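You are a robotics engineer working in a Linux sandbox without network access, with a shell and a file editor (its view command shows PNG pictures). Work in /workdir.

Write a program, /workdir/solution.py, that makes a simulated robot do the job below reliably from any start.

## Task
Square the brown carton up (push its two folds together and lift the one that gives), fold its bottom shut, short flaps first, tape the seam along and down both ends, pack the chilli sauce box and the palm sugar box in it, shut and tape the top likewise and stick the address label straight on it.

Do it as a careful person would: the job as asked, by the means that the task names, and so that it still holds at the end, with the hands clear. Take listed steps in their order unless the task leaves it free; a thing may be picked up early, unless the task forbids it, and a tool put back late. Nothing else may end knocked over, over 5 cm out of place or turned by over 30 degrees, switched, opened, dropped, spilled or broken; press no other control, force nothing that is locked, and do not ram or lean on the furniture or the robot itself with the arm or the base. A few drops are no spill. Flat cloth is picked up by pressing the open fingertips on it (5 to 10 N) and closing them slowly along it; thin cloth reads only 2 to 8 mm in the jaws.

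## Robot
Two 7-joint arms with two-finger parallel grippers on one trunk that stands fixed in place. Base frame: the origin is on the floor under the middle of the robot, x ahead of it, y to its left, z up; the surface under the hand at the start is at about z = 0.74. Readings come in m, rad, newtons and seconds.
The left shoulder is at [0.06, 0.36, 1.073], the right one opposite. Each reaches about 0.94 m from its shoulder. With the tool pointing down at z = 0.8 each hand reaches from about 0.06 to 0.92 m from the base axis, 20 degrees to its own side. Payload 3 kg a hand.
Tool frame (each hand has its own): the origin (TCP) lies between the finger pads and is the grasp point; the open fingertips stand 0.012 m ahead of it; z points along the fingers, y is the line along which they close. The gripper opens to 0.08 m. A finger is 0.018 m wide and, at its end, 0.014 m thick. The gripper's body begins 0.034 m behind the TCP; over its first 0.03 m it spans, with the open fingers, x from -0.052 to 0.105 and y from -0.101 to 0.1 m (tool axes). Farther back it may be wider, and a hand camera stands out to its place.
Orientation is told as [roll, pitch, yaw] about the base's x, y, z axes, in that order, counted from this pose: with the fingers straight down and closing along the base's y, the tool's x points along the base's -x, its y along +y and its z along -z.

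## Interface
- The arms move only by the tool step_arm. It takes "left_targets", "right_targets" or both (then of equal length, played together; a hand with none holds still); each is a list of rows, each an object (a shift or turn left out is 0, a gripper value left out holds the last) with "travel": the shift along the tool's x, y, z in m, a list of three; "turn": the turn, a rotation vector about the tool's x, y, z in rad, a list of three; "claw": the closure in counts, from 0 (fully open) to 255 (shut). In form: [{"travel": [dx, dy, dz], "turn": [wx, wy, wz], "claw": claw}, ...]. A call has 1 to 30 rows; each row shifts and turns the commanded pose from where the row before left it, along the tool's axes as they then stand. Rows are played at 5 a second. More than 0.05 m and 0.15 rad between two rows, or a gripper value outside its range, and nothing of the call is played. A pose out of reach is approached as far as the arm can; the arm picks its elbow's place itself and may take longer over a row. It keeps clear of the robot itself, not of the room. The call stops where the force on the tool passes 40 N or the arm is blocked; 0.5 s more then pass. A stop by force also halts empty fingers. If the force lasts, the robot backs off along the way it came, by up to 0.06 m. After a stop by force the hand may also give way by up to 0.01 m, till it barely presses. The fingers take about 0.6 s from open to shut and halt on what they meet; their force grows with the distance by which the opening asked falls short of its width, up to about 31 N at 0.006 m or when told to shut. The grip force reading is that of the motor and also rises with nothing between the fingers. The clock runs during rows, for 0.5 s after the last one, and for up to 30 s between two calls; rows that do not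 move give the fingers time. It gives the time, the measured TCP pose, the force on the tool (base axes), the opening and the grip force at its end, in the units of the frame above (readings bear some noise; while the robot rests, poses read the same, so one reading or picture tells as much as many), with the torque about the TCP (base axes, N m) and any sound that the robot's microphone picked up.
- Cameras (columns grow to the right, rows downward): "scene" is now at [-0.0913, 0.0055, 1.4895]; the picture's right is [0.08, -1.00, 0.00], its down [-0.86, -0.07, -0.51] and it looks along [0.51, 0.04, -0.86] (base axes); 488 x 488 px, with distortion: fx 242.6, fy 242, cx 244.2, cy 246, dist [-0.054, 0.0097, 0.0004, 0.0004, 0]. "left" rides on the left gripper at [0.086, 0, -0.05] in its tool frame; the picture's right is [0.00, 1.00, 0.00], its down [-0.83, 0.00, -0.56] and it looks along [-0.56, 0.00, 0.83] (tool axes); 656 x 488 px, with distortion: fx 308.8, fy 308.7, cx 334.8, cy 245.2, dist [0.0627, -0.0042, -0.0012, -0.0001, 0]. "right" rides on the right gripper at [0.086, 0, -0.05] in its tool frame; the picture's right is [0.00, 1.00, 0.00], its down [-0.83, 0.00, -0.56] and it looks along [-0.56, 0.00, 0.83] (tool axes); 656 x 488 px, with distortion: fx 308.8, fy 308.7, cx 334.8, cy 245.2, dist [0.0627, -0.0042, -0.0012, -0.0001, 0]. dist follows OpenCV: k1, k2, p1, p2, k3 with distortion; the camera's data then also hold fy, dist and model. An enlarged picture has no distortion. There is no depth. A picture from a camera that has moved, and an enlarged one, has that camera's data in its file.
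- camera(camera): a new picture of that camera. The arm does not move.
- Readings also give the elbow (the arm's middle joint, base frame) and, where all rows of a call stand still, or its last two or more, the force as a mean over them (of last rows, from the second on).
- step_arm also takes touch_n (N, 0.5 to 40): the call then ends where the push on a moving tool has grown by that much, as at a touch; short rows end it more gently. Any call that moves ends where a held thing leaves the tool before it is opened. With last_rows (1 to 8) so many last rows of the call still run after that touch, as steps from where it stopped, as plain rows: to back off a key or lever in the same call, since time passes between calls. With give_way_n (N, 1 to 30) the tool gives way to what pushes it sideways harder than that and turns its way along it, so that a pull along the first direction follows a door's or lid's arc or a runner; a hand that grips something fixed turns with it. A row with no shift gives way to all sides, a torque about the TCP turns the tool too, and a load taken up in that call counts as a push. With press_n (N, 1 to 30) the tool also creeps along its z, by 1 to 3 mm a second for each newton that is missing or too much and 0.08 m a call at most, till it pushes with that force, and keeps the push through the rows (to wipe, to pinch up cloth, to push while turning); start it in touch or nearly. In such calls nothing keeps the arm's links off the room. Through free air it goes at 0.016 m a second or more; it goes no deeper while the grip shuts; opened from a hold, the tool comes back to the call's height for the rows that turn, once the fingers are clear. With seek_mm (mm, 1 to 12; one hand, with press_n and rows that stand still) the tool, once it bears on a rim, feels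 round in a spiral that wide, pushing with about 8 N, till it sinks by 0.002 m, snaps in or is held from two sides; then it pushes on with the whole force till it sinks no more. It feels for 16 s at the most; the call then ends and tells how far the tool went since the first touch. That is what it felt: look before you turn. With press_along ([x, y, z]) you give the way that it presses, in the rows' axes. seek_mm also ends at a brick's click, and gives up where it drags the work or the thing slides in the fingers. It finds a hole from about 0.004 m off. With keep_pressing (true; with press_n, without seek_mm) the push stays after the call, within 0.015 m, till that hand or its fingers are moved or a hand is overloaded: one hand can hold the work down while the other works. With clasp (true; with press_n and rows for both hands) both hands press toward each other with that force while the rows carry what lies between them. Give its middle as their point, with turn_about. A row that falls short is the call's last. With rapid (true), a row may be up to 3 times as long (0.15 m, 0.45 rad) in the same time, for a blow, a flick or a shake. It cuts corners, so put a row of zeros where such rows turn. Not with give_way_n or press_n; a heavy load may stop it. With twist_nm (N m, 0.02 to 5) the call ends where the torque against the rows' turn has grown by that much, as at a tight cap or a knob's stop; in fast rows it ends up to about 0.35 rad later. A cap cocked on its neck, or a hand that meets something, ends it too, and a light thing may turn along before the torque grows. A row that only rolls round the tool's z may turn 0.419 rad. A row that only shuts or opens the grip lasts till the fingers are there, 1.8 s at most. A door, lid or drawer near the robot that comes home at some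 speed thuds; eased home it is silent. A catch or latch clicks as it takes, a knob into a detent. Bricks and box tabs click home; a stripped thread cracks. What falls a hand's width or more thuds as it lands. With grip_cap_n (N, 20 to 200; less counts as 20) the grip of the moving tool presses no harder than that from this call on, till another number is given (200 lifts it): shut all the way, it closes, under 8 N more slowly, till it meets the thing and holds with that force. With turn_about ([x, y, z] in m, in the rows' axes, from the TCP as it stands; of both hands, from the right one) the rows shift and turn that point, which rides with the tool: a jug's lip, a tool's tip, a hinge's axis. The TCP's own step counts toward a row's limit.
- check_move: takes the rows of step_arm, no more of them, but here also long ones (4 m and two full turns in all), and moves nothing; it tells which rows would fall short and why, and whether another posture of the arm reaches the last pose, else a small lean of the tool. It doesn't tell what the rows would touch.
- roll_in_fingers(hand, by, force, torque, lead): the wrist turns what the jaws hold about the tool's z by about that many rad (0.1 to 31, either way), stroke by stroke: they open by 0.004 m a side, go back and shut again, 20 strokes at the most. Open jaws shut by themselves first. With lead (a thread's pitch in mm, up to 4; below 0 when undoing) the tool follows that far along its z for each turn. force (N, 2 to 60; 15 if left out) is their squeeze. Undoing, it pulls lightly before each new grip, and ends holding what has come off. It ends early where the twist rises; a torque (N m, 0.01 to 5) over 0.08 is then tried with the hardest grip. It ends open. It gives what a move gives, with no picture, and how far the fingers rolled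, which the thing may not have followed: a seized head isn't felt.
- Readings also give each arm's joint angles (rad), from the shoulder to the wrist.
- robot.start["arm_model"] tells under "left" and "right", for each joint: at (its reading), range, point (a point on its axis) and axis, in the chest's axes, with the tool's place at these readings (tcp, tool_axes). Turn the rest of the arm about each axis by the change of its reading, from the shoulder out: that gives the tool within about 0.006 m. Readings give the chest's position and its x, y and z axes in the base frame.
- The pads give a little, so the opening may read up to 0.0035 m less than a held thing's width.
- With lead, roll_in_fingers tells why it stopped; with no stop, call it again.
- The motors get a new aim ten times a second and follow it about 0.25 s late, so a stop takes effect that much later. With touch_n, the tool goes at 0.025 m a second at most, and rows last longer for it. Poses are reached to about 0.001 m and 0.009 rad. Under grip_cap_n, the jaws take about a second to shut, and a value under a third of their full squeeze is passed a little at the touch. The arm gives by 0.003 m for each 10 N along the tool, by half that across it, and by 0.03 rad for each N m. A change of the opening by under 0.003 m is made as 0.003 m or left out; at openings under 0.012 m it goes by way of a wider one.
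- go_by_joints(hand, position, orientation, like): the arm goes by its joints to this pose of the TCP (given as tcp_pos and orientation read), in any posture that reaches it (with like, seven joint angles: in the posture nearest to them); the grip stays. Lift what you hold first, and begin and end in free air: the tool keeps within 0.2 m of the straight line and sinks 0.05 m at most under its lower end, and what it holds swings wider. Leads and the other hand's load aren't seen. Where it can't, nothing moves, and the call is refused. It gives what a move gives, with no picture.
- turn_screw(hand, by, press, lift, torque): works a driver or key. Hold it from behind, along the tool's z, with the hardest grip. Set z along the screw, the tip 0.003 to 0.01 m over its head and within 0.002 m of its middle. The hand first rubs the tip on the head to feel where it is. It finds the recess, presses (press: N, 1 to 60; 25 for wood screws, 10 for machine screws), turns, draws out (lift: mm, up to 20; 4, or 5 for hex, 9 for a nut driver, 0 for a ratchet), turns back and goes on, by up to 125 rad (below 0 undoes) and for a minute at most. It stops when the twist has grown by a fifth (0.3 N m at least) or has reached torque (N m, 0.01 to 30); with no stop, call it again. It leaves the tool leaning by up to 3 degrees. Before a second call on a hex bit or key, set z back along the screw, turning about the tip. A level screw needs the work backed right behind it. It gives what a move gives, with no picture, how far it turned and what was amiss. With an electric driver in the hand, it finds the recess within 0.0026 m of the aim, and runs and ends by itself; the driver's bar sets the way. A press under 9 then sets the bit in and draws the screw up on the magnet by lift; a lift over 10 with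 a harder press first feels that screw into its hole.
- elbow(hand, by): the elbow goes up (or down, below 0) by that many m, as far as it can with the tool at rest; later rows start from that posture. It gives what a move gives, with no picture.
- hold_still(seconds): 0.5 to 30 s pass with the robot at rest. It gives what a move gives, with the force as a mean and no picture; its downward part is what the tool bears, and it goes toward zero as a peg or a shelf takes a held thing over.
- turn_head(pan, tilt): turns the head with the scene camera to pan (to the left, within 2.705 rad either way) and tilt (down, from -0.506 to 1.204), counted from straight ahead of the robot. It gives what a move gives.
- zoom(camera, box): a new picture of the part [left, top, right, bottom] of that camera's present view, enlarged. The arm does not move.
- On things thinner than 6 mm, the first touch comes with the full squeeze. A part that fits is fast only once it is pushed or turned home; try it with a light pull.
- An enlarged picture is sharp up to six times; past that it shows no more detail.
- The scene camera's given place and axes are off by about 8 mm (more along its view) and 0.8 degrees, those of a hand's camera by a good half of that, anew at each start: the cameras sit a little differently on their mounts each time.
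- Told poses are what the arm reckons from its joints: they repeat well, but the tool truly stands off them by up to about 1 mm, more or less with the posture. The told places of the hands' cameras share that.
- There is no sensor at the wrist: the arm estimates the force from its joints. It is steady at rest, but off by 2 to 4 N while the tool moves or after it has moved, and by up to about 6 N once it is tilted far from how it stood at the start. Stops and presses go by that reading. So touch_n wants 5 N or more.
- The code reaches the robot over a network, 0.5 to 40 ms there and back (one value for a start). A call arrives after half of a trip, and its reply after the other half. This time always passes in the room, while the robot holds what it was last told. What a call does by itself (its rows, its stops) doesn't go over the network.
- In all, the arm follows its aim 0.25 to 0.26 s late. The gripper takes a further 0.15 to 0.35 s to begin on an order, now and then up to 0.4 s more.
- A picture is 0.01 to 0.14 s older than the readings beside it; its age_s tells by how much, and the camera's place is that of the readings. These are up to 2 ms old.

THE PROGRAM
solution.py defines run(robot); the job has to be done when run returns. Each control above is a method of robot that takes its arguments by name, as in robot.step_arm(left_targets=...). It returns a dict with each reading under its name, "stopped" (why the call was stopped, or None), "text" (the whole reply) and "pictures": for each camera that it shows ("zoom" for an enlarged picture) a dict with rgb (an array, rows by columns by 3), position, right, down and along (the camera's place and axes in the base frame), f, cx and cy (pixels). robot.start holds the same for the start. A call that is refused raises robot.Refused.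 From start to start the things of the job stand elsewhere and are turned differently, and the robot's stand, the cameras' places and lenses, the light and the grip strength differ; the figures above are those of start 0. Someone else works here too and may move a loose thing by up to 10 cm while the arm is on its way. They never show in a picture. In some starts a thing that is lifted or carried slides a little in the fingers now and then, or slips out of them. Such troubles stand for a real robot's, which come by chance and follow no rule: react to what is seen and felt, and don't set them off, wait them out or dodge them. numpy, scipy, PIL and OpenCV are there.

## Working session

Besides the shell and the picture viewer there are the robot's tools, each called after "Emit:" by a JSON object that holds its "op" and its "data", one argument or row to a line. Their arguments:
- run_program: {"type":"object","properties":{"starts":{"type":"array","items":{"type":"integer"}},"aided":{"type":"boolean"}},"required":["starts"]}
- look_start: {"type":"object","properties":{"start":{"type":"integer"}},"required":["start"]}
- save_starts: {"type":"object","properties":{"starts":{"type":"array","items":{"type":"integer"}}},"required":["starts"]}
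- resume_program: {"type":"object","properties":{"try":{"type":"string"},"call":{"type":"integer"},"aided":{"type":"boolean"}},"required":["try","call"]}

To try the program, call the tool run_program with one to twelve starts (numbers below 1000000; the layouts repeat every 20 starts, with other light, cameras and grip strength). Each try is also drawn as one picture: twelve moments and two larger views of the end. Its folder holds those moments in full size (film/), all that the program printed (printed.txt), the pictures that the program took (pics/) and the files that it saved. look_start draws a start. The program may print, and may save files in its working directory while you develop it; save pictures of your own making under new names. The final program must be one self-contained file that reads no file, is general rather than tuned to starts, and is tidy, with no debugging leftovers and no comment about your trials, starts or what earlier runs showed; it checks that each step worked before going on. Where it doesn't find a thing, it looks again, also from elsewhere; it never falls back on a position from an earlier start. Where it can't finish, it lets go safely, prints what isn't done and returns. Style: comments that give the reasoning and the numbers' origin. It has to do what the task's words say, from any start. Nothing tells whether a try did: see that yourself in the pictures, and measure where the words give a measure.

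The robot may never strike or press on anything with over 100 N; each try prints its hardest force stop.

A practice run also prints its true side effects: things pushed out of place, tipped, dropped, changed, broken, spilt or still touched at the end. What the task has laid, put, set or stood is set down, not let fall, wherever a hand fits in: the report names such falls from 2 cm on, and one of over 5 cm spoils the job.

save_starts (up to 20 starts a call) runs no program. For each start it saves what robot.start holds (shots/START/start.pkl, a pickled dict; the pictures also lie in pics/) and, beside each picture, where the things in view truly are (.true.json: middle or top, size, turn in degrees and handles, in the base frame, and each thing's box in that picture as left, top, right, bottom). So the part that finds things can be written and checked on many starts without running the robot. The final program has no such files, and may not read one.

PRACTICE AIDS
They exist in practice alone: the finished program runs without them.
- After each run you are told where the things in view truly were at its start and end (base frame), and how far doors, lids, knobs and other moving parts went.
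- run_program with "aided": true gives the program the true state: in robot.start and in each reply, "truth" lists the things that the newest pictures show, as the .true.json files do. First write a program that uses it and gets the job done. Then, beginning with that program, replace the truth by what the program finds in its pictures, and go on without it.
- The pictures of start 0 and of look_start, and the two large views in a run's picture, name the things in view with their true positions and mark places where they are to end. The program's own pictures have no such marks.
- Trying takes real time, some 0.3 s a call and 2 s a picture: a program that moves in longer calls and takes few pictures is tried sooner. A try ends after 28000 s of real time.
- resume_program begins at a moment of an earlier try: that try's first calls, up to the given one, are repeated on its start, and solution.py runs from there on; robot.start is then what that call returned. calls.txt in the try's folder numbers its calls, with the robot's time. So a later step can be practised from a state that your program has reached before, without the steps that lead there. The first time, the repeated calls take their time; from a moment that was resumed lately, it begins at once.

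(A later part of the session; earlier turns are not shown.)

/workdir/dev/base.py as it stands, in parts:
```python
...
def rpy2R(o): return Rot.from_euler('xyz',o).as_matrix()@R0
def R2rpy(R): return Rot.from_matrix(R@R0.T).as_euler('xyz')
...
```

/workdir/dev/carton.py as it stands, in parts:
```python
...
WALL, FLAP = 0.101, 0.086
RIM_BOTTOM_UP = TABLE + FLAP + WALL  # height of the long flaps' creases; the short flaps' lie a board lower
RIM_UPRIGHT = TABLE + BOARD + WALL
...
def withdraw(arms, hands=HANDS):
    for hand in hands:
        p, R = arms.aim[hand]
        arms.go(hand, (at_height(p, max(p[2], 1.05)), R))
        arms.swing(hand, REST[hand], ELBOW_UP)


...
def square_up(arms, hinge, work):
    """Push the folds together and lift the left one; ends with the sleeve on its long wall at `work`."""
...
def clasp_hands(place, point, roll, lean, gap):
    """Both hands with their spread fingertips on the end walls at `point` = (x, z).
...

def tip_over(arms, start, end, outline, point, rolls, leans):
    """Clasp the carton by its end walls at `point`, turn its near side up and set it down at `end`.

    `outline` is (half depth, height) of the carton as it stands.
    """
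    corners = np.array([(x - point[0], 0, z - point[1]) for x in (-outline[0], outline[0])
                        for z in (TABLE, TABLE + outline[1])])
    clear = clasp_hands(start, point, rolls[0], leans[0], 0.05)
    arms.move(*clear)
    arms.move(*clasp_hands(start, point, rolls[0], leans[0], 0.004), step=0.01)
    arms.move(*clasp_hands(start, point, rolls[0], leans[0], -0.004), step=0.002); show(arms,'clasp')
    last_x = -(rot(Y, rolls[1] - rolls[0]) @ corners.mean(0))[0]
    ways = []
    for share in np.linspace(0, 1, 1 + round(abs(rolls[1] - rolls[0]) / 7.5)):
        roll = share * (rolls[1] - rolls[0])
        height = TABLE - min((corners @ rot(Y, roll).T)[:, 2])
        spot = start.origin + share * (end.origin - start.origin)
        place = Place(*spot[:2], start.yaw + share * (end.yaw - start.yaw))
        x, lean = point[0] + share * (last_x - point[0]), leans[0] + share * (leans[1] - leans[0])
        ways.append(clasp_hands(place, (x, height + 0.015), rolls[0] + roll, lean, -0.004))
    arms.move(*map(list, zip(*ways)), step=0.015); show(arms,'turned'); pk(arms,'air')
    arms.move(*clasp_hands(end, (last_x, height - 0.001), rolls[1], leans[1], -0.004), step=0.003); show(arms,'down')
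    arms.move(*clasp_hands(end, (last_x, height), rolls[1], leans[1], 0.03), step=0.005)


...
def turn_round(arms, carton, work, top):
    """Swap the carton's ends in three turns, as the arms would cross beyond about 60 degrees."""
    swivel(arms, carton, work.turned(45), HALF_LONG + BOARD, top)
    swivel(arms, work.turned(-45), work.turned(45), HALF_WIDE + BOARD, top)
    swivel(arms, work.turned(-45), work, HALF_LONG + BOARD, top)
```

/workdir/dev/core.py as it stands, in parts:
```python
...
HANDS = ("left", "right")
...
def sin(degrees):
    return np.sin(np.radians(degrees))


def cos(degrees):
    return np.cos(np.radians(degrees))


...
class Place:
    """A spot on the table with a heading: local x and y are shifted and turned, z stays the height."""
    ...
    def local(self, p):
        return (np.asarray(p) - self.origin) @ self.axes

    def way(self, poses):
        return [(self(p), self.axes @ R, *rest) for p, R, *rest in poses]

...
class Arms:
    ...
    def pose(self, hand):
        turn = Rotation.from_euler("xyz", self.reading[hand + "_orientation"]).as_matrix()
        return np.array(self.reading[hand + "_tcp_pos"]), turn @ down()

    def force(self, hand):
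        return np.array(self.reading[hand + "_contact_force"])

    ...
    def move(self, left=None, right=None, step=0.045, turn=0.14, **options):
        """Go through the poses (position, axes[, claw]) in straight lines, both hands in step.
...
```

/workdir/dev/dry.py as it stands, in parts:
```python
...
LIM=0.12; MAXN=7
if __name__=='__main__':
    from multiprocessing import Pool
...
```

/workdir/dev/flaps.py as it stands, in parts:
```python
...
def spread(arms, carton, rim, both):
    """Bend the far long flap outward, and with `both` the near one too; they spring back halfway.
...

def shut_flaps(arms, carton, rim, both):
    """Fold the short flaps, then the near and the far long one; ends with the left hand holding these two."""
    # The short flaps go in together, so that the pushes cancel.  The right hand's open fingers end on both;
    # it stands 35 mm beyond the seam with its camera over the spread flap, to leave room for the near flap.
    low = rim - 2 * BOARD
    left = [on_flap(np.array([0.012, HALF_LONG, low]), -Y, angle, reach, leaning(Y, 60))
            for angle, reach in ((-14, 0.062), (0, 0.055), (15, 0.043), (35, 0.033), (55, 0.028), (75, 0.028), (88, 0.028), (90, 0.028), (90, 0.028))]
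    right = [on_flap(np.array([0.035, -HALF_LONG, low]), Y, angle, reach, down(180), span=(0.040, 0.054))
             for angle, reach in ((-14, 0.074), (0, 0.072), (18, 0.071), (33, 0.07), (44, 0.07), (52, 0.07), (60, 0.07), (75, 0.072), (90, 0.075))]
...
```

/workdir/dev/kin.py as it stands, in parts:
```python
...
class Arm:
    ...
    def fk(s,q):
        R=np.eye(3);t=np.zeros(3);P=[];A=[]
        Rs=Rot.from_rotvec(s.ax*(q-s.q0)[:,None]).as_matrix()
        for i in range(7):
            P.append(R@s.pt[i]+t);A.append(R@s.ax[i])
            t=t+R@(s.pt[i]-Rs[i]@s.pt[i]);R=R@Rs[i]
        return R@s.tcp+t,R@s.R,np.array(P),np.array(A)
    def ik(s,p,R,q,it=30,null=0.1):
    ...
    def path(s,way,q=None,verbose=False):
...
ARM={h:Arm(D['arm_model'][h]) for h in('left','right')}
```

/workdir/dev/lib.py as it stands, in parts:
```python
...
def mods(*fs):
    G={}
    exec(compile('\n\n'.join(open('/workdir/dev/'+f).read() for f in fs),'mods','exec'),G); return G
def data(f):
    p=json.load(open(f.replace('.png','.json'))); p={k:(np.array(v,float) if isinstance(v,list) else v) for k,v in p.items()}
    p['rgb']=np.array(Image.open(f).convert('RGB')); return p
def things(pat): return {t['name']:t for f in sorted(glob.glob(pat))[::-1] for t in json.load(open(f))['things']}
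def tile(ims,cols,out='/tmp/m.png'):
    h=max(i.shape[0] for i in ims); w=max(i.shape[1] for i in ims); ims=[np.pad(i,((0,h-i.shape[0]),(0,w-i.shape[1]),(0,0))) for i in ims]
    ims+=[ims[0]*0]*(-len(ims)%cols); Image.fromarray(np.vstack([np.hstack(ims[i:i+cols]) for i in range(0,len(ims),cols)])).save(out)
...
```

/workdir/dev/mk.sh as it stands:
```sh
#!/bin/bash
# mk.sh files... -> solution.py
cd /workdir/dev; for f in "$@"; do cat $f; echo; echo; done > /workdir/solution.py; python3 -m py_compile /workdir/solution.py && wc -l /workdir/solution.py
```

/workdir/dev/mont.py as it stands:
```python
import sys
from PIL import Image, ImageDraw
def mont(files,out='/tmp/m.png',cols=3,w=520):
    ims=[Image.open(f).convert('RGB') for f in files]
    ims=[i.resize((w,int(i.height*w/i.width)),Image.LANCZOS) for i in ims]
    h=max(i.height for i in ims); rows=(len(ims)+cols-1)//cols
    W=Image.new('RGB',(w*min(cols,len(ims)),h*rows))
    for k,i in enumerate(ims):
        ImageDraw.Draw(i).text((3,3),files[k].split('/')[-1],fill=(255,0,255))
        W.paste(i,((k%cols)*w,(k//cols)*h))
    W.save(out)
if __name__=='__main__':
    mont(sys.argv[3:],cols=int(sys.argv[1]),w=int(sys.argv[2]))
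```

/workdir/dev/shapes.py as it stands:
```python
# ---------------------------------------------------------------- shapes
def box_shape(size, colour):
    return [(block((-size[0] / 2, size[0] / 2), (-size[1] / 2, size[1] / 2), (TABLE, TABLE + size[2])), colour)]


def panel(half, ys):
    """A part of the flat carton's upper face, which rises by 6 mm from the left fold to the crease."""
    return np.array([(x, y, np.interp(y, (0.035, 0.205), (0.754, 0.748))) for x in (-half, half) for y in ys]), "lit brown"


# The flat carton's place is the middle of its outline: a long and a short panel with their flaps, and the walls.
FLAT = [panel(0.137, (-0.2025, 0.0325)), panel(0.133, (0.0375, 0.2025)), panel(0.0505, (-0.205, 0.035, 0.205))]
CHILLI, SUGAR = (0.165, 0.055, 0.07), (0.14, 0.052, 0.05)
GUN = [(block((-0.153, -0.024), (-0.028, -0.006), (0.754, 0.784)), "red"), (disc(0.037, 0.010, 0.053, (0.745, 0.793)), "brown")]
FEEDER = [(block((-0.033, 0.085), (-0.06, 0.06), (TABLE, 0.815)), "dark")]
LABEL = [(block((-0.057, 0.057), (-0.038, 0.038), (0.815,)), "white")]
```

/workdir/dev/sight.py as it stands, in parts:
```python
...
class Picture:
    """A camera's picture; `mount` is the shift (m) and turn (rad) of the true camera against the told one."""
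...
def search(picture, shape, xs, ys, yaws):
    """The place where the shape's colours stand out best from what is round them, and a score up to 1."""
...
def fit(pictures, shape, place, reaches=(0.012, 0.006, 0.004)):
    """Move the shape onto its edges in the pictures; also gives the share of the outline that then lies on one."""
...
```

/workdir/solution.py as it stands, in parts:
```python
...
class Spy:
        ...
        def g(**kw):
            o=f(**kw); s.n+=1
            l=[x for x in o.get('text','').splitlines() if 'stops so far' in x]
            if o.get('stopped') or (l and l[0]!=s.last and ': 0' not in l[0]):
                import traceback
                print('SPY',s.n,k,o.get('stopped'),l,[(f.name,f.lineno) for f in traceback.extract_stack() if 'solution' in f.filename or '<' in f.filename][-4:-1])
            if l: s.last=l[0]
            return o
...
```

View /tmp/m.png

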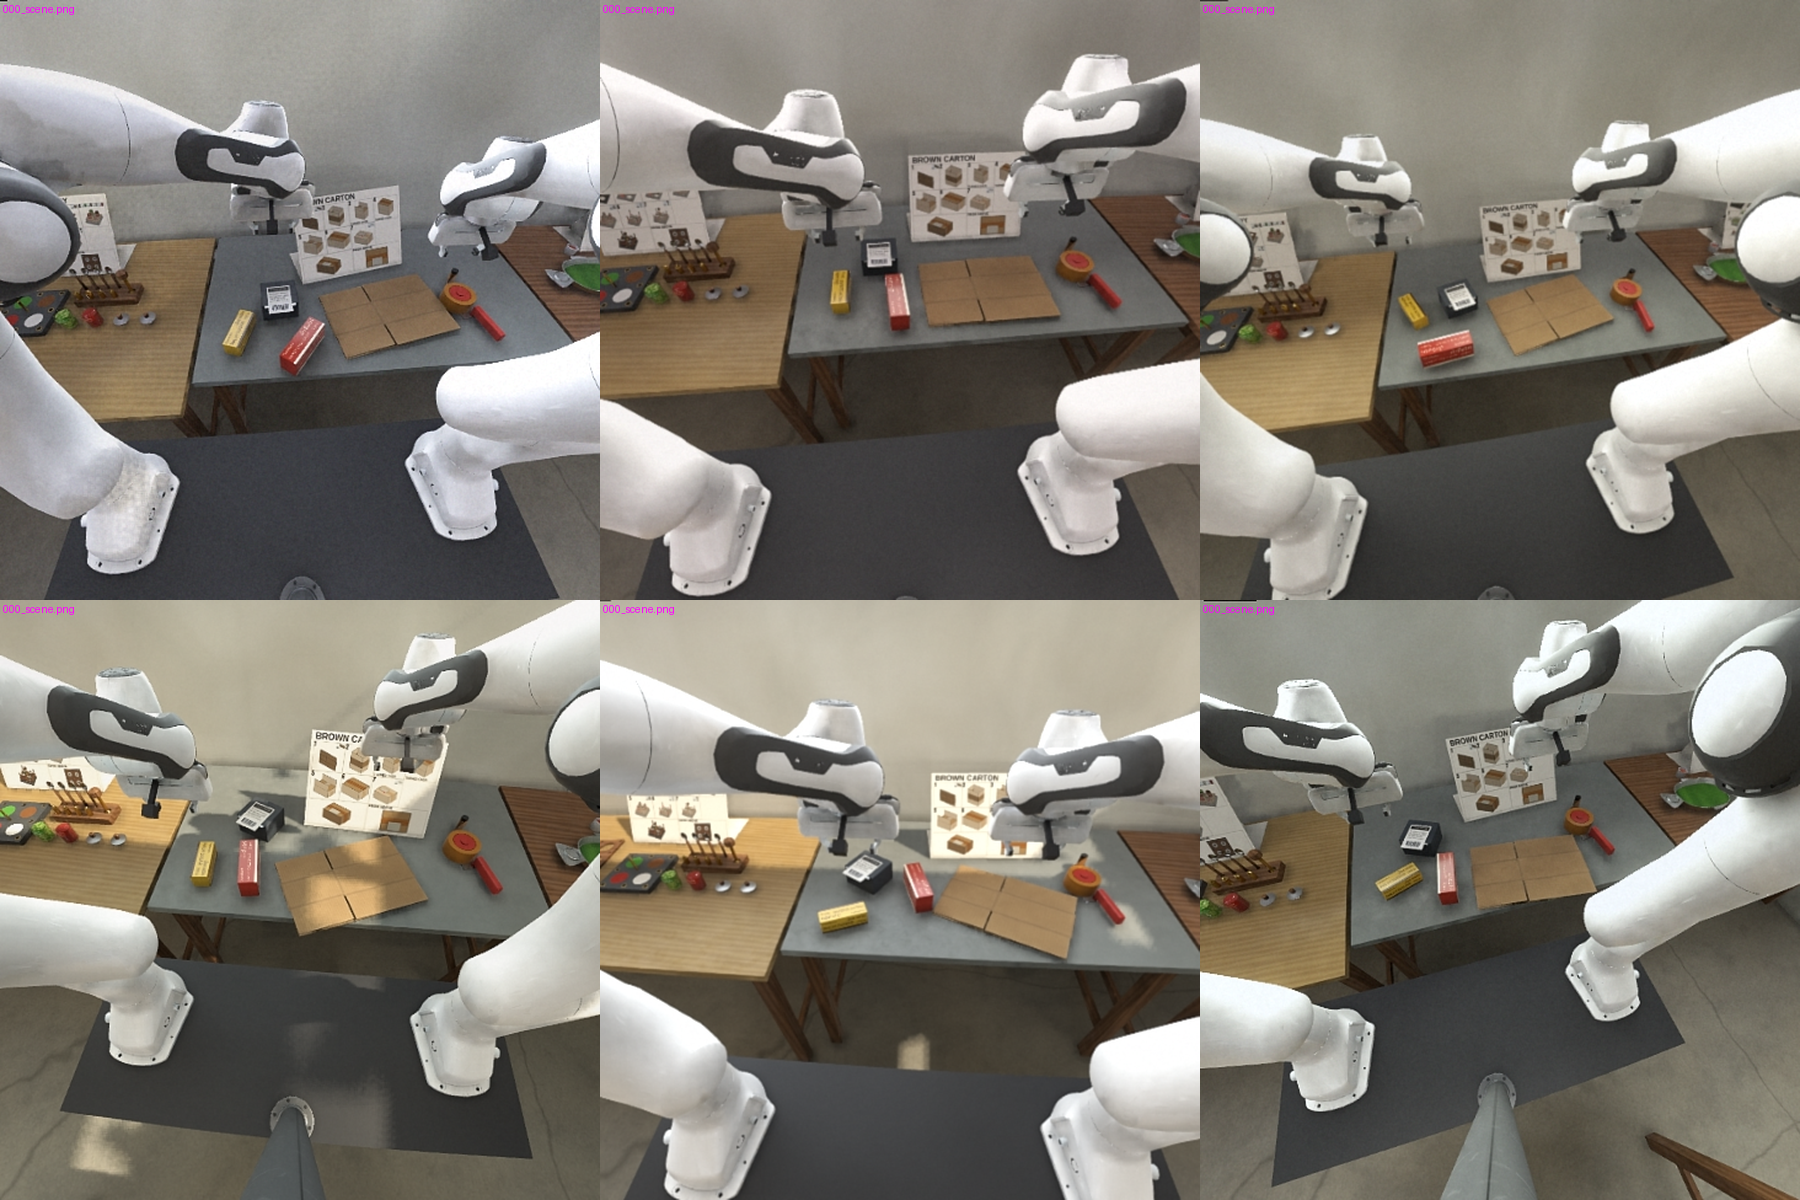

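```bash
cd /workdir/dev; cat > /tmp/t1.py <<'E'
import sys; sys.path.insert(0,'/workdir/dev')
from lib import *
T=things('/workdir/shots/0/pics/*.true.json')
for n,t in T.items(): print(n,{k:v for k,v in t.items() if k in('centre','size','yaw','top')})
for n in range(20):
    T=things(f'/workdir/shots/{n}/pics/*.true.json')
    s=''
    for k in('brown carton','chilli sauce box','palm sugar box','address label','red tape gun'):
        t=T.get(k); s+=' | %.3f %.3f %4.0f'%(*t['centre'][:2],t['yaw']+(90 if k in('brown carton','address label') else 0)) if t else ' | -'
    print('%2d'%n,s)
E
python3 /tmp/t1.py; cat vis.py | head -50
```

```text
brown carton {'centre': [0.43, -0.037, 0.742], 'size': [0.24, 0.101, 0.004], 'yaw': -68.0}
chilli sauce box {'centre': [0.462, 0.191, 0.775], 'size': [0.165, 0.055, 0.07], 'yaw': 8.0}
brown carton inside {'top': [0.388, -0.054, 0.828], 'size': [0.228, 0.158], 'yaw': -68.0}
palm sugar box {'centre': [0.472, 0.337, 0.765], 'size': [0.14, 0.052, 0.05], 'yaw': -175.0}
address label {'centre': [0.646, 0.199, 0.815], 'size': [0.076, 0.114, 0.0], 'yaw': -116.0}
leaflet {'centre': [0.78, -0.174, 0.873], 'size': [0.42, 0.193, 0.265], 'yaw': -93.0}
brown carton back top flap {'centre': [0.581, -0.16, 0.752]}
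brown carton back wall {'centre': [0.494, -0.195, 0.752]}
label feeder {'centre': [0.67, 0.188, 0.777], 'size': [0.12, 0.118, 0.075], 'yaw': -116.0}
brown carton back bottom flap {'centre': [0.407, -0.23, 0.752]}
brown carton front top flap {'centre': [0.517, -0.002, 0.742]}
brown carton left top flap {'centre': [0.5, 0.029, 0.749]}
red tape gun {'centre': [0.589, -0.509, 0.769], 'size': [0.307, 0.125, 0.058], 'yaw': 16.0}
brown carton left wall {'centre': [0.417, -0.005, 0.749]}
brown carton front bottom flap {'centre': [0.343, -0.073, 0.742]}
jar lid {'centre': [0.565, 0.67, 0.755], 'size': [0.053, 0.053, 0.03], 'yaw': -90.0}
 0  | 0.430 -0.037   22 | 0.462 0.191    8 | 0.472 0.337 -175 | 0.646 0.199  -26 | 0.589 -0.509   16
 1  | 0.568 -0.043    8 | 0.486 0.154    1 | 0.529 0.325   56 | 0.673 0.227   -8 | 0.695 -0.485   22
 2  | 0.577 -0.103    2 | 0.614 0.185  -94 | 0.521 0.249  -85 | 0.790 0.130  -20 | -
 3  | 0.605 -0.145    0 | 0.534 0.062   26 | 0.547 0.264 -136 | 0.725 0.105    0 | -
 4  | 0.605 -0.145    0 | 0.504 0.037   -7 | 0.490 0.192 -154 | 0.725 0.105    0 | 0.624 -0.571   10
 5  | 0.582 -0.121    5 | 0.558 0.119  170 | 0.578 0.225   10 | 0.725 0.155    0 | 0.624 -0.521   10
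 6  | 0.711 -0.214  -23 | 0.718 -0.005 -163 | 0.581 0.215  112 | 0.756 0.176  -32 | -
 7  | 0.541 -0.046    1 | 0.477 0.157   -4 | 0.494 0.284   49 | 0.669 0.270  -35 | 0.648 -0.433    4
 8  | 0.575 -0.077   10 | 0.495 0.137    1 | 0.519 0.315  105 | 0.658 0.231    0 | 0.622 -0.462   30
 9  | 0.555 -0.145    0 | 0.461 0.068   -9 | 0.463 0.253 -133 | 0.675 0.105    0 | 0.574 -0.571   10
10  | 0.605 -0.245    0 | 0.550 -0.040    2 | 0.616 0.131   -1 | 0.725 0.005    0 | -
11  | 0.553 -0.160   14 | 0.554 0.027   -5 | 0.564 0.216  -96 | 0.763 0.015   16 | -
12  | 0.454 -0.207   -7 | 0.461 -0.003  173 | 0.499 0.156  -67 | 0.642 0.071  -25 | 0.569 -0.564    7
13  | 0.564 -0.193   -9 | 0.487 -0.001    8 | 0.556 0.196   94 | 0.651 0.131   13 | -
14  | 0.586 -0.182  -15 | 0.514 0.034   23 | 0.476 0.191 -138 | 0.704 0.042  -14 | -
15  | 0.562 -0.206   11 | 0.552 0.006   30 | 0.580 0.244 -138 | 0.791 0.052    0 | 0.636 -0.573   13
16  | 0.508 -0.203   13 | 0.466 0.046    4 | 0.532 0.141   -6 | 0.684 0.076  -33 | 0.653 -0.632   28
17  | 0.567 -0.235   14 | 0.446 0.065  100 | 0.640 0.181   26 | 0.640 0.007   17 | 0.574 -0.645   -8
18  | 0.559 -0.166  -28 | 0.460 0.091  -13 | 0.570 0.270 -123 | 0.625 0.055    7 | 0.621 -0.540    2
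19  | 0.515 -0.264   12 | 0.398 -0.048  -36 | 0.468 0.145  -18 | 0.556 0.016    4 | 0.522 -0.624   13
import numpy as np, cv2, json, sys
from PIL import Image
sys.path.insert(0,'/workdir/dev')
from base import project
def load(f):
    p=json.load(open(f.replace('.png','.json')))
    p={k:(np.array(v,float) if isinstance(v,list) else v) for k,v in p.items()}
    p['rgb']=np.array(Image.open(f).convert('RGB')); return p
def rect(pic,O,U,V,ur,vr,res=0.0005,grid=0.01):
    """image: columns = u, rows = -v"""
    us=np.arange(ur[0],ur[1],res); vs=np.arange(vr[1],vr[0],-res)
    uu,vv=np.meshgrid(us,vs)
    P=np.array(O)+uu.reshape(-1,1)*np.array(U)+vv.reshape(-1,1)*np.array(V)
    px=project(pic,P).astype(np.float32).reshape(*uu.shape,2)
    im=cv2.remap(pic['rgb'],px[...,0],px[...,1],cv2.INTER_CUBIC)
    if grid:
        ov=im.copy()
        for g in np.arange(np.ceil(ur[0]/grid)*grid,ur[1],grid):
            c=int(round((g-ur[0])/res)); cv2.line(ov,(c,0),(c,im.shape[0]),(0,255,255),1)
        for g in np.arange(np.ceil(vr[0]/grid)*grid,vr[1],grid):
            c=int(round((vr[1]-g)/res)); cv2.line(ov,(0,c),(im.shape[1],c),(0,255,255),1)
        im=cv2.addWeighted(im,.75,ov,.25,0)
        for g in np.arange(np.ceil(ur[0]/grid)*grid,ur[1],grid):
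            c=int(round((g-ur[0])/res)); cv2.putText(im,'%d'%round(g*1000),(c-10,12),0,.35,(255,255,0))
        for g in np.arange(np.ceil(vr[0]/grid)*grid,vr[1],grid):
            c=int(round((vr[1]-g)/res)); cv2.putText(im,'%d'%round(g*1000),(0,c+4),0,.35,(255,255,0))
    return im
def ray(pic,uv):
    K=np.array([[pic['f'],0,pic['cx']],[0,pic.get('fy',pic['f']),pic['cy']],[0,0,1]])
    x,y=cv2.undistortPoints(np.array([[uv]],float),K,np.array(pic['dist'] if 'dist' in pic else [0.]*5))[0,0]
    d=pic['right']*x+pic['down']*y+pic['along']; return d/np.linalg.norm(d)
def onz(pic,uv,z):
    d=ray(pic,uv); return pic['position']+d*(z-pic['position'][2])/d[2]
def tri(*obs):
    A=np.zeros((3,3));b=np.zeros(3)
    for pic,uv in obs:
        d=ray(pic,uv);M=np.eye(3)-np.outer(d,d);A+=M;b+=M@pic['position']
    return np.linalg.solve(A,b)
def save(ims,out='/tmp/m.png',axis=0):
    if axis==0:
        w=max(i.shape[1] for i in ims); ims=[np.pad(i,((0,4),(0,w-i.shape[1]),(0,0))) for i in ims]
    else:
        h=max(i.shape[0] for i in ims); ims=[np.pad(i,((0,h-i.shape[0]),(0,4),(0,0))) for i in ims]
    Image.fromarray(np.concatenate(ims,axis)).save(out)
```

```bash
cd /workdir/dev; cat > /tmp/x.py <<'E'
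def dry(a,work):
    withdraw(a)
    tip_over(a,work,work,(WALL/2+FLAP,0.178),(0,0.875),(90,180),(0,0)); withdraw(a)
    spread(a,work,RIM_BOTTOM_UP,False); shut_flaps(a,work,RIM_BOTTOM_UP,False); withdraw(a)
    turn_round(a,work,work,RIM_BOTTOM_UP); withdraw(a)
    c=work
    a.move(*clasp_hands(c,(-0.05,1.05),90,-30,0.1)); tip_over(a,c,work,(0.089,0.191),(-0.05,0.877),(90,180),(0,0))
    a.move(*clasp_hands(work,(0.0155,0.87),135,0,0.05)); tip_over(a,work,work,(0.0955,0.178),(0.0155,0.87),(90,180),(0,20)); withdraw(a)
    spread(a,work,RIM_UPRIGHT,True); withdraw(a); shut_flaps(a,work,RIM_UPRIGHT,True); withdraw(a)
    turn_round(a,work,work,RIM_UPRIGHT); withdraw(a)
def dry_sq(a,work):
    square_up(a,Place(*work(0,-0.12,0)[:2],work.yaw),work)
E
./mk.sh core.py dbg.py carton.py flaps.py /tmp/x.py
cat > /workdir/dev/sweep.py <<'E'
import sys,runpy,traceback; sys.path.insert(0,'/workdir/dev')
import numpy as np, cv2
from lib import tile
from base import *
from scipy.spatial.transform import Rotation as Rot
def boxpts(xs,ys,zs,d=0.008): return np.array([(x,y,z) for x in np.linspace(*xs,int((xs[1]-xs[0])/d)+2) for y in np.linspace(*ys,int((ys[1]-ys[0])/d)+2) for z in np.linspace(*zs,int((zs[1]-zs[0])/d)+2)])
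def cyl(r,zs): return np.array([(q*np.cos(a),q*np.sin(a),z) for q in(r,r*.7) for a in np.linspace(0,6.28,40) for z in np.arange(*zs,0.008)])
HAND=np.vstack([boxpts((-.009,.009),(-.054,.054),(-.034,.012)),boxpts((-.025,.025),(-.1,.1),(-.095,-.034)),boxpts((-.052,0),(-.03,.03),(-.095,-.05)),boxpts((0.02,.109),(-.025,.025),(-.085,-.04)),cyl(0.045,(-.16,-.095)),cyl(0.06,(-.29,-.16))])
class Fake:
    def __init__(s):
        s.c={'left':(np.array([.42,.33,1.08]),np.diag([-1.,1,-1])),'right':(np.array([.45,-.5,1.08]),np.diag([-1.,1,-1]))}; s.log=[]; s.start=s.read()
    def read(s):
        r={'stopped':None,'text':''}
        for h in s.c: r.update({h+'_tcp_pos':s.c[h][0],h+'_orientation':R2rpy(s.c[h][1]),h+'_contact_force':[0,0,0],h+'_width':0})
        return r
    def step_arm(s,left_targets=None,right_targets=None,**k):
        fr=[f for f in traceback.extract_stack() if f.filename.endswith('solution.py') and f.name not in('move','go','shift','grip')][-1]
        for h,T in(('left',left_targets),('right',right_targets)):
            for row in T or []:
                p,R=s.c[h]; tr,tu=np.array(row.get('travel',[0,0,0])),np.array(row.get('turn',[0,0,0.]))
                for f in(.33,.66,1): s.c[h]=(p+R@tr*f,R@Rot.from_rotvec(tu*f).as_matrix()); s.log.append((fr.name,h,*s.c[h]))
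        return s.read()
    def hold_still(s,**k): return s.read()
    def go_by_joints(s,hand,position,orientation,like=None):
        s.c[hand]=(np.array(position),rpy2R(orientation)); return s.read()
def sweep(fn,w,names=None):
    G=runpy.run_path('/workdir/solution.py'); g=G[fn].__globals__
    for n in('show','pk','joints','snap','gk'): g[n]=lambda *a,**k:None
    f=Fake(); W=G['Place'](*w); G[fn](G['Arms'](f),W); M=np.full((70,110),1.)
    for n,h,p,R in f.log:
        if names and n not in names: continue
        P=W.local(p+HAND@R.T); i=np.round((0.35-P[:,0])/0.01).astype(int); j=np.round((0.55-P[:,1])/0.01).astype(int); k=(i>=0)&(i<70)&(j>=0)&(j<110)
        np.minimum.at(M,(i[k],j[k]),P[k,2]-0.74)
    return M
def pic(M,t):
    im=np.full(M.shape+(3,),255,np.uint8)
    for z,c in((0.13,(220,220,255)),(0.095,(150,255,150)),(0.08,(255,255,0)),(0.06,(255,150,0)),(0.04,(255,0,0))): im[M<z]=c
    im=cv2.resize(im,None,fx=8,fy=8,interpolation=0)
    for v in range(-50,51,10):
        cv2.line(im,((55-v)*8+4,0),((55-v)*8+4,999),(90,90,90)); cv2.putText(im,str(v),((55-v)*8+6,12),0,.45,0); cv2.line(im,(0,(35-v)*8+4),(999,(35-v)*8+4),(90,90,90)); cv2.putText(im,str(v),(0,(35-v)*8),0,.45,0)
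    cv2.putText(im,t,(60,40),0,.6,0); return im
if __name__=='__main__':
    w=(0.53,-0.08,15)
    tile([pic(sweep('dry_sq',w),'square'),pic(sweep('dry',w,['tip_over','dry']),'tips'),pic(sweep('dry',w,['spread','shut_flaps']),'flaps'),pic(sweep('dry',w,['swivel']),'swivel')],2)
E
rm -f /tmp/m.png; python3 sweep.py
```

```text
475 /workdir/solution.py/workdir/dev/sweep.py:22: UserWarning: Gimbal lock detected. Setting third angle to zero since it is not possible to uniquely determine all angles.
  return s.read()
/workdir/dev/sweep.py:25: UserWarning: Gimbal lock detected. Setting third angle to zero since it is not possible to uniquely determine all angles.
  s.c[hand]=(np.array(position),rpy2R(orientation)); return s.read()
```

View /tmp/m.png

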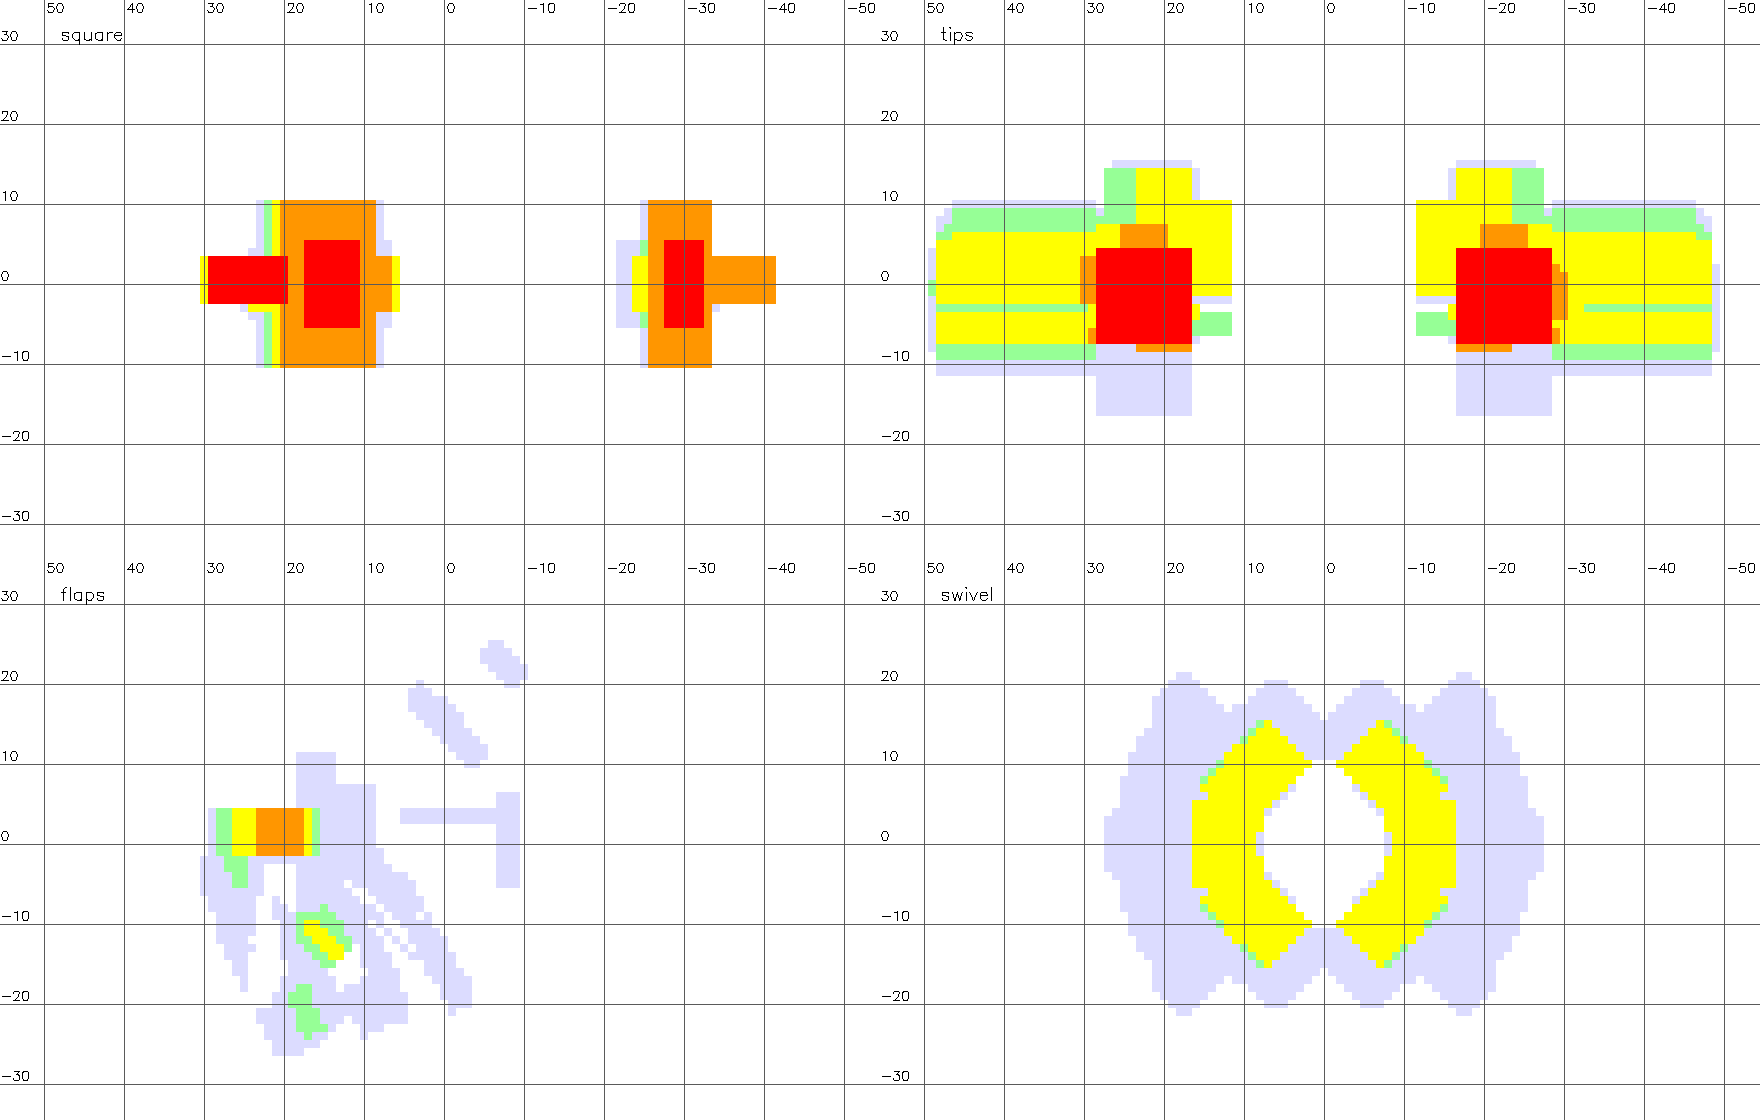

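```bash
cd /workdir/dev; cat > /tmp/t2.py <<'E'
import sys; sys.path.insert(0,'/workdir/dev')
from lib import *
G=mods('core.py','sight.py','shapes.py'); globals().update(G)
EDGE=[(.30,.48),(.38,.48),(.46,.42),(.42,.38),(.41,.38),(.41,.43),(.47,.39),(.35,.49),(.35,.46),(.36,.38),(.39,.25),(.41,.31),(.30,.33),(.36,.30),(.35,.31),(.39,.34),(.36,.33),(.35,.30),(.31,.38),(.32,.26)]
L={}
for n in range(20):
    T=things(f'/workdir/shots/{n}/pics/*.true.json'); d={}
    for k,m in(('brown carton','flat'),('chilli sauce box','chilli'),('palm sugar box','sugar'),('address label','label'),('red tape gun','gun')):
        t=T.get(k)
        if t: d[m]=(*t['centre'][:2],t['yaw']+(90 if m in('flat','label') else 0))
    if 'gun' not in d:
        p=Picture(data(f'/workdir/shots/{n}/pics/000_scene.png'),np.zeros(6))
        s,P=search(p,GUN,(0.4,0.85),(-0.8,-0.3),range(-40,50,5)); P,q=fit([p],GUN,P); print(n,'gun',P,'%.2f %.2f'%(s,q)); d['gun']=(*P.origin[:2],P.yaw)
    d['edge']=EDGE[n]; d['leaflet']=(*T['leaflet']['centre'][:2],T['leaflet']['yaw']+90) if 'leaflet' in T else None; L[n]=d
pickle.dump(L,open('/workdir/dev/layouts.pkl','wb')); print([L[n]['leaflet'] for n in L])
E
python3 /tmp/t2.py; ls /workdir/runs/071_start21/pics | tail -5; ls /workdir/runs/071_start21/; grep -n "like\|swing" /workdir/dev/*.py | grep -v "^/workdir/dev/\(core\|dry\|sweep\)" | cut -c1-170
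```

```text
2 gun (0.6939, -0.5267, 10.9 deg) 0.58 0.76
3 gun (0.6537, -0.5854, 8.8 deg) 0.50 0.72
6 gun (0.7749, -0.5593, 10.0 deg) 0.56 0.67
10 gun (0.6033, -0.6938, 8.9 deg) 0.57 0.82
11 gun (0.6934, -0.6719, 1.3 deg) 0.50 0.75
13 gun (0.5904, -0.6938, 4.0 deg) 0.56 0.84
14 gun (0.5874, -0.6501, -16.3 deg) 0.59 0.69
[(0.78, -0.174, -3.0), (0.899, -0.094, -13.0), None, None, None, None, None, (0.917, -0.047, 0.0), (0.92, -0.209, 5.0), (0.914, -0.23, 0.0), None, (0.958, -0.31, 15.0), (0.862, -0.32, 5.0), None, None, None, None, None, (0.867, -0.207, 10.0), (0.83, -0.256, 13.0)]
327_right.png
352_zoom.json
352_zoom.png
354_right.json
354_right.png
calls.txt
film
film.png
pics
printed.txt
solution.py
/workdir/dev/carton.py:16:        arms.swing(hand, REST[hand], ELBOW_UP)
/workdir/dev/carton.py:71:    At roll 0 the cameras point down, at 90 toward the robot, at 180 up; `lean` swings the wrists
/workdir/dev/flaps.py:59:    near = [on_flap(np.array([-HALF_WIDE, y, rim]), X, angle, reach, leaning(rot(Z, swing) @ -X, 45))
/workdir/dev/flaps.py:60:            for angle, reach, y, swing in ((-62, 0.074, 0.07, -65), (-45, 0.073, 0.07, -65), (-22, 0.072, 0.07, -65), (0, 0.07, 0.07, -65),
/workdir/dev/gun.py:20:    for pitch, swing, slide, lift in ((0, 0, 0, 0), (10, 0, 0.2, 0), (20, 0, 0.45, 0), (30, 0, 0.7, 0), (40, 0, 1, 0),
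/workdir/dev/gun.py:23:        axes = rot(Z, gun.yaw + swing * (heading + 180 - gun.yaw)) @ rot(Y, pitch)
```

```bash
cd /workdir/dev; cat > /tmp/t3.py <<'E'
import sys; sys.path.insert(0,'/workdir/dev')
from lib import *
from kin import ARM
G=mods('core.py','carton.py'); globals().update(G); np.set_printoptions(precision=2,suppress=True,linewidth=200)
def tips(w,i):
    def one(p0,x1,z1,l1): return [clasp_hands(w,(p0[0]+(x1-p0[0])*s,p0[1]+(z1-p0[1])*s+0.04*np.sin(np.pi*s)),90+90*s,l1*s,0)[i] for s in np.linspace(0,1,5)]
    return [[clasp_hands(w,(0,0.875),90,0,0.05)[i]]+one((0,0.875),0.046,0.8765,0)+[clasp_hands(w,(0.0155,0.87),90,0,0.05)[i]]+one((0.0155,0.87),0.04,0.82,20)]
def best(a):
    w,h=a; W=Place(*w); A=ARM[h]; way=tips(W,HANDS.index(h))[0]; rs=np.random.RandomState(0); out=[]
    for k in range(24):
        q,e=A.ik(*way[0][:2],A.lim[:,0]+rs.rand(7)*(A.lim[:,1]-A.lim[:,0]),it=80,null=0.05)
        if e>1e-3 or any(np.abs(q-o[1]).max()<0.4 for o in out): continue
        e,m,o=A.path(way,q); el=min(A.fk(x[1])[2][3][2] for x in o)
        out.append((m.min()-10*e,q,m.argmin()+1,el))
    out=sorted([o for o in out if o[3]>0.95],key=lambda o:-o[0])
    return '%s %s '%(w,h)+' | '.join('%.2f q%d el%.2f %s'%(o[0],o[2],o[3],np.round(o[1],1)) for o in out[:2])
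from multiprocessing import Pool
W=[(0.53,-0.08,15),(0.44,-0.08,15),(0.605,-0.1,15),(0.455,-0.2,20),(0.455,-0.26,20),(0.455,-0.26,5),(0.53,-0.2,15),(0.53,-0.26,15),(0.53,-0.26,0)]
for r in Pool(2).map(best,[(w,h) for h in HANDS for w in W]): print(r)
print(ARM['left'].lim.T)
E
time python3 /tmp/t3.py
```

```text
(0.53, -0.08, 15) left 0.55 q4 el1.23 [-0.7  0.7  0.8  2.5  1.8  1.1 -1.5] | 0.53 q4 el1.26 [-0.1  0.5  0.3  2.5  1.9  1.4 -1.4]
(0.44, -0.08, 15) left 0.34 q4 el1.17 [ 1.9 -1.2 -2.   2.7  1.7  0.5 -1.8] | 0.33 q4 el1.22 [-1.1  1.   1.1  2.7  1.7  0.7 -1.8]
(0.605, -0.1, 15) left 0.78 q4 el1.22 [-0.6  0.8  0.8  2.3  1.7  1.  -1.4] | 0.76 q4 el1.23 [-0.1  0.6  0.3  2.3  1.9  1.3 -1.3]
(0.455, -0.2, 20) left 0.22 q5 el1.22 [ 0.5  0.4  0.1  2.6  2.5  1.5 -1.5] | 0.22 q5 el1.21 [-0.5  0.8  1.   2.6  2.3  1.  -1.9]
(0.455, -0.26, 20) left 0.11 q5 el1.20 [ 0.6  0.4  0.2  2.5  2.7  1.4 -1.6] | 0.11 q5 el1.20 [-0.4  0.9  1.   2.4  2.4  1.  -2. ]
(0.455, -0.26, 5) left 0.65 q5 el1.20 [-0.4  0.9  1.   2.3  1.9  0.8 -1.6] | 0.64 q5 el1.22 [ 0.1  0.6  0.5  2.3  2.1  1.2 -1.5]
(0.53, -0.2, 15) left 0.55 q5 el1.22 [ 0.   0.5  0.4  2.4  2.2  1.2 -1.5] | 0.55 q5 el1.20 [-0.5  0.9  1.   2.3  2.   0.9 -1.7]
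(0.53, -0.26, 15) left 0.44 q5 el1.21 [ 0.6  0.5  0.   2.3  2.4  1.3 -1.4] | 0.44 q5 el1.19 [-0.4  1.   1.   2.2  2.1  0.8 -1.8]
(0.53, -0.26, 0) left 0.79 q2 el1.21 [ 0.1  0.7  0.4  2.   1.9  1.2 -1.3] | 0.79 q5 el1.21 [ 0.7  0.7 -0.2  2.1  2.1  1.5 -1.2]
(0.53, -0.08, 15) right 0.92 q2 el1.23 [-0.2  0.8  0.   1.8  1.1  1.8 -1.1] | 0.87 q2 el1.22 [-0.6  0.8  0.4  1.9  0.9  1.6 -1. ]
(0.44, -0.08, 15) right 0.76 q4 el1.26 [ 0.4  0.8 -0.7  2.1  1.4  2.1 -1.3] | 0.75 q4 el1.28 [-0.2  0.6  0.   2.2  1.1  1.7 -1.2]
(0.605, -0.1, 15) right 0.71 q2 el1.17 [ 0.2  1.  -0.5  1.5  1.5  2.1 -1. ] | 0.71 q2 el1.17 [-0.5  1.   0.4  1.5  0.9  1.7 -0.8]
(0.455, -0.2, 20) right 0.93 q2 el1.23 [-0.3  0.8 -0.1  1.8  0.9  2.  -1.2] | 0.90 q2 el1.23 [-0.7  0.8  0.3  1.9  0.7  1.8 -1.1]
(0.455, -0.26, 20) right 0.85 q2 el1.21 [-0.7  0.8  0.3  1.7  0.7  1.9 -1.1] | 0.79 q2 el1.20 [ 0.   1.  -0.7  1.7  1.1  2.3 -1.4]
(0.455, -0.26, 5) right 0.83 q4 el1.23 [ 0.1  0.9 -0.8  2.   1.2  2.3 -1.5] | 0.82 q4 el1.26 [-0.5  0.7 -0.2  2.   1.   1.9 -1.3]
(0.53, -0.2, 15) right 0.84 q2 el1.21 [-0.3  0.9 -0.2  1.7  1.1  2.  -1.1] | 0.81 q2 el1.20 [-0.7  0.9  0.3  1.7  0.8  1.8 -1. ]
(0.53, -0.26, 15) right 0.77 q2 el1.19 [-0.4  0.9 -0.2  1.5  1.   2.1 -1.1] | 0.76 q2 el1.19 [-0.7  0.9  0.3  1.6  0.8  1.9 -1. ]
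(0.53, -0.26, 0) right 0.95 q4 el1.25 [-0.5  0.7 -0.1  1.9  1.1  1.9 -1.2] | 0.94 q4 el1.24 [-0.9  0.7  0.3  1.9  0.9  1.7 -1.1]
[[-2.86 -1.73 -2.86  0.1  -2.86 -0.58 -3.65]
 [ 2.86  1.73  2.86  3.04  2.86  3.12  2.08]]
real	0m7.852s
user	0m14.969s
sys	0m0.106s
```

```bash
cd /workdir; ls runs/065_start21/film runs/040_start21/film; rm -f /tmp/m.png; python3 dev/mont.py 1 1500 runs/065_start21/film.png
```

```text
runs/040_start21/film:
00_0s.png
01_4s.png
02_15s.png
03_21s.png
04_27s.png
05_33s.png
06_40s.png
07_45s.png
08_52s.png
09_58s.png
10_72s.png
11_77s.png

runs/065_start21/film:
00_312s.png
01_312s.png
02_312s.png
03_325s.png
04_325s.png
05_325s.png
06_325s.png
07_325s.png
08_325s.png
09_325s.png
10_325s.png
11_325s.png
```

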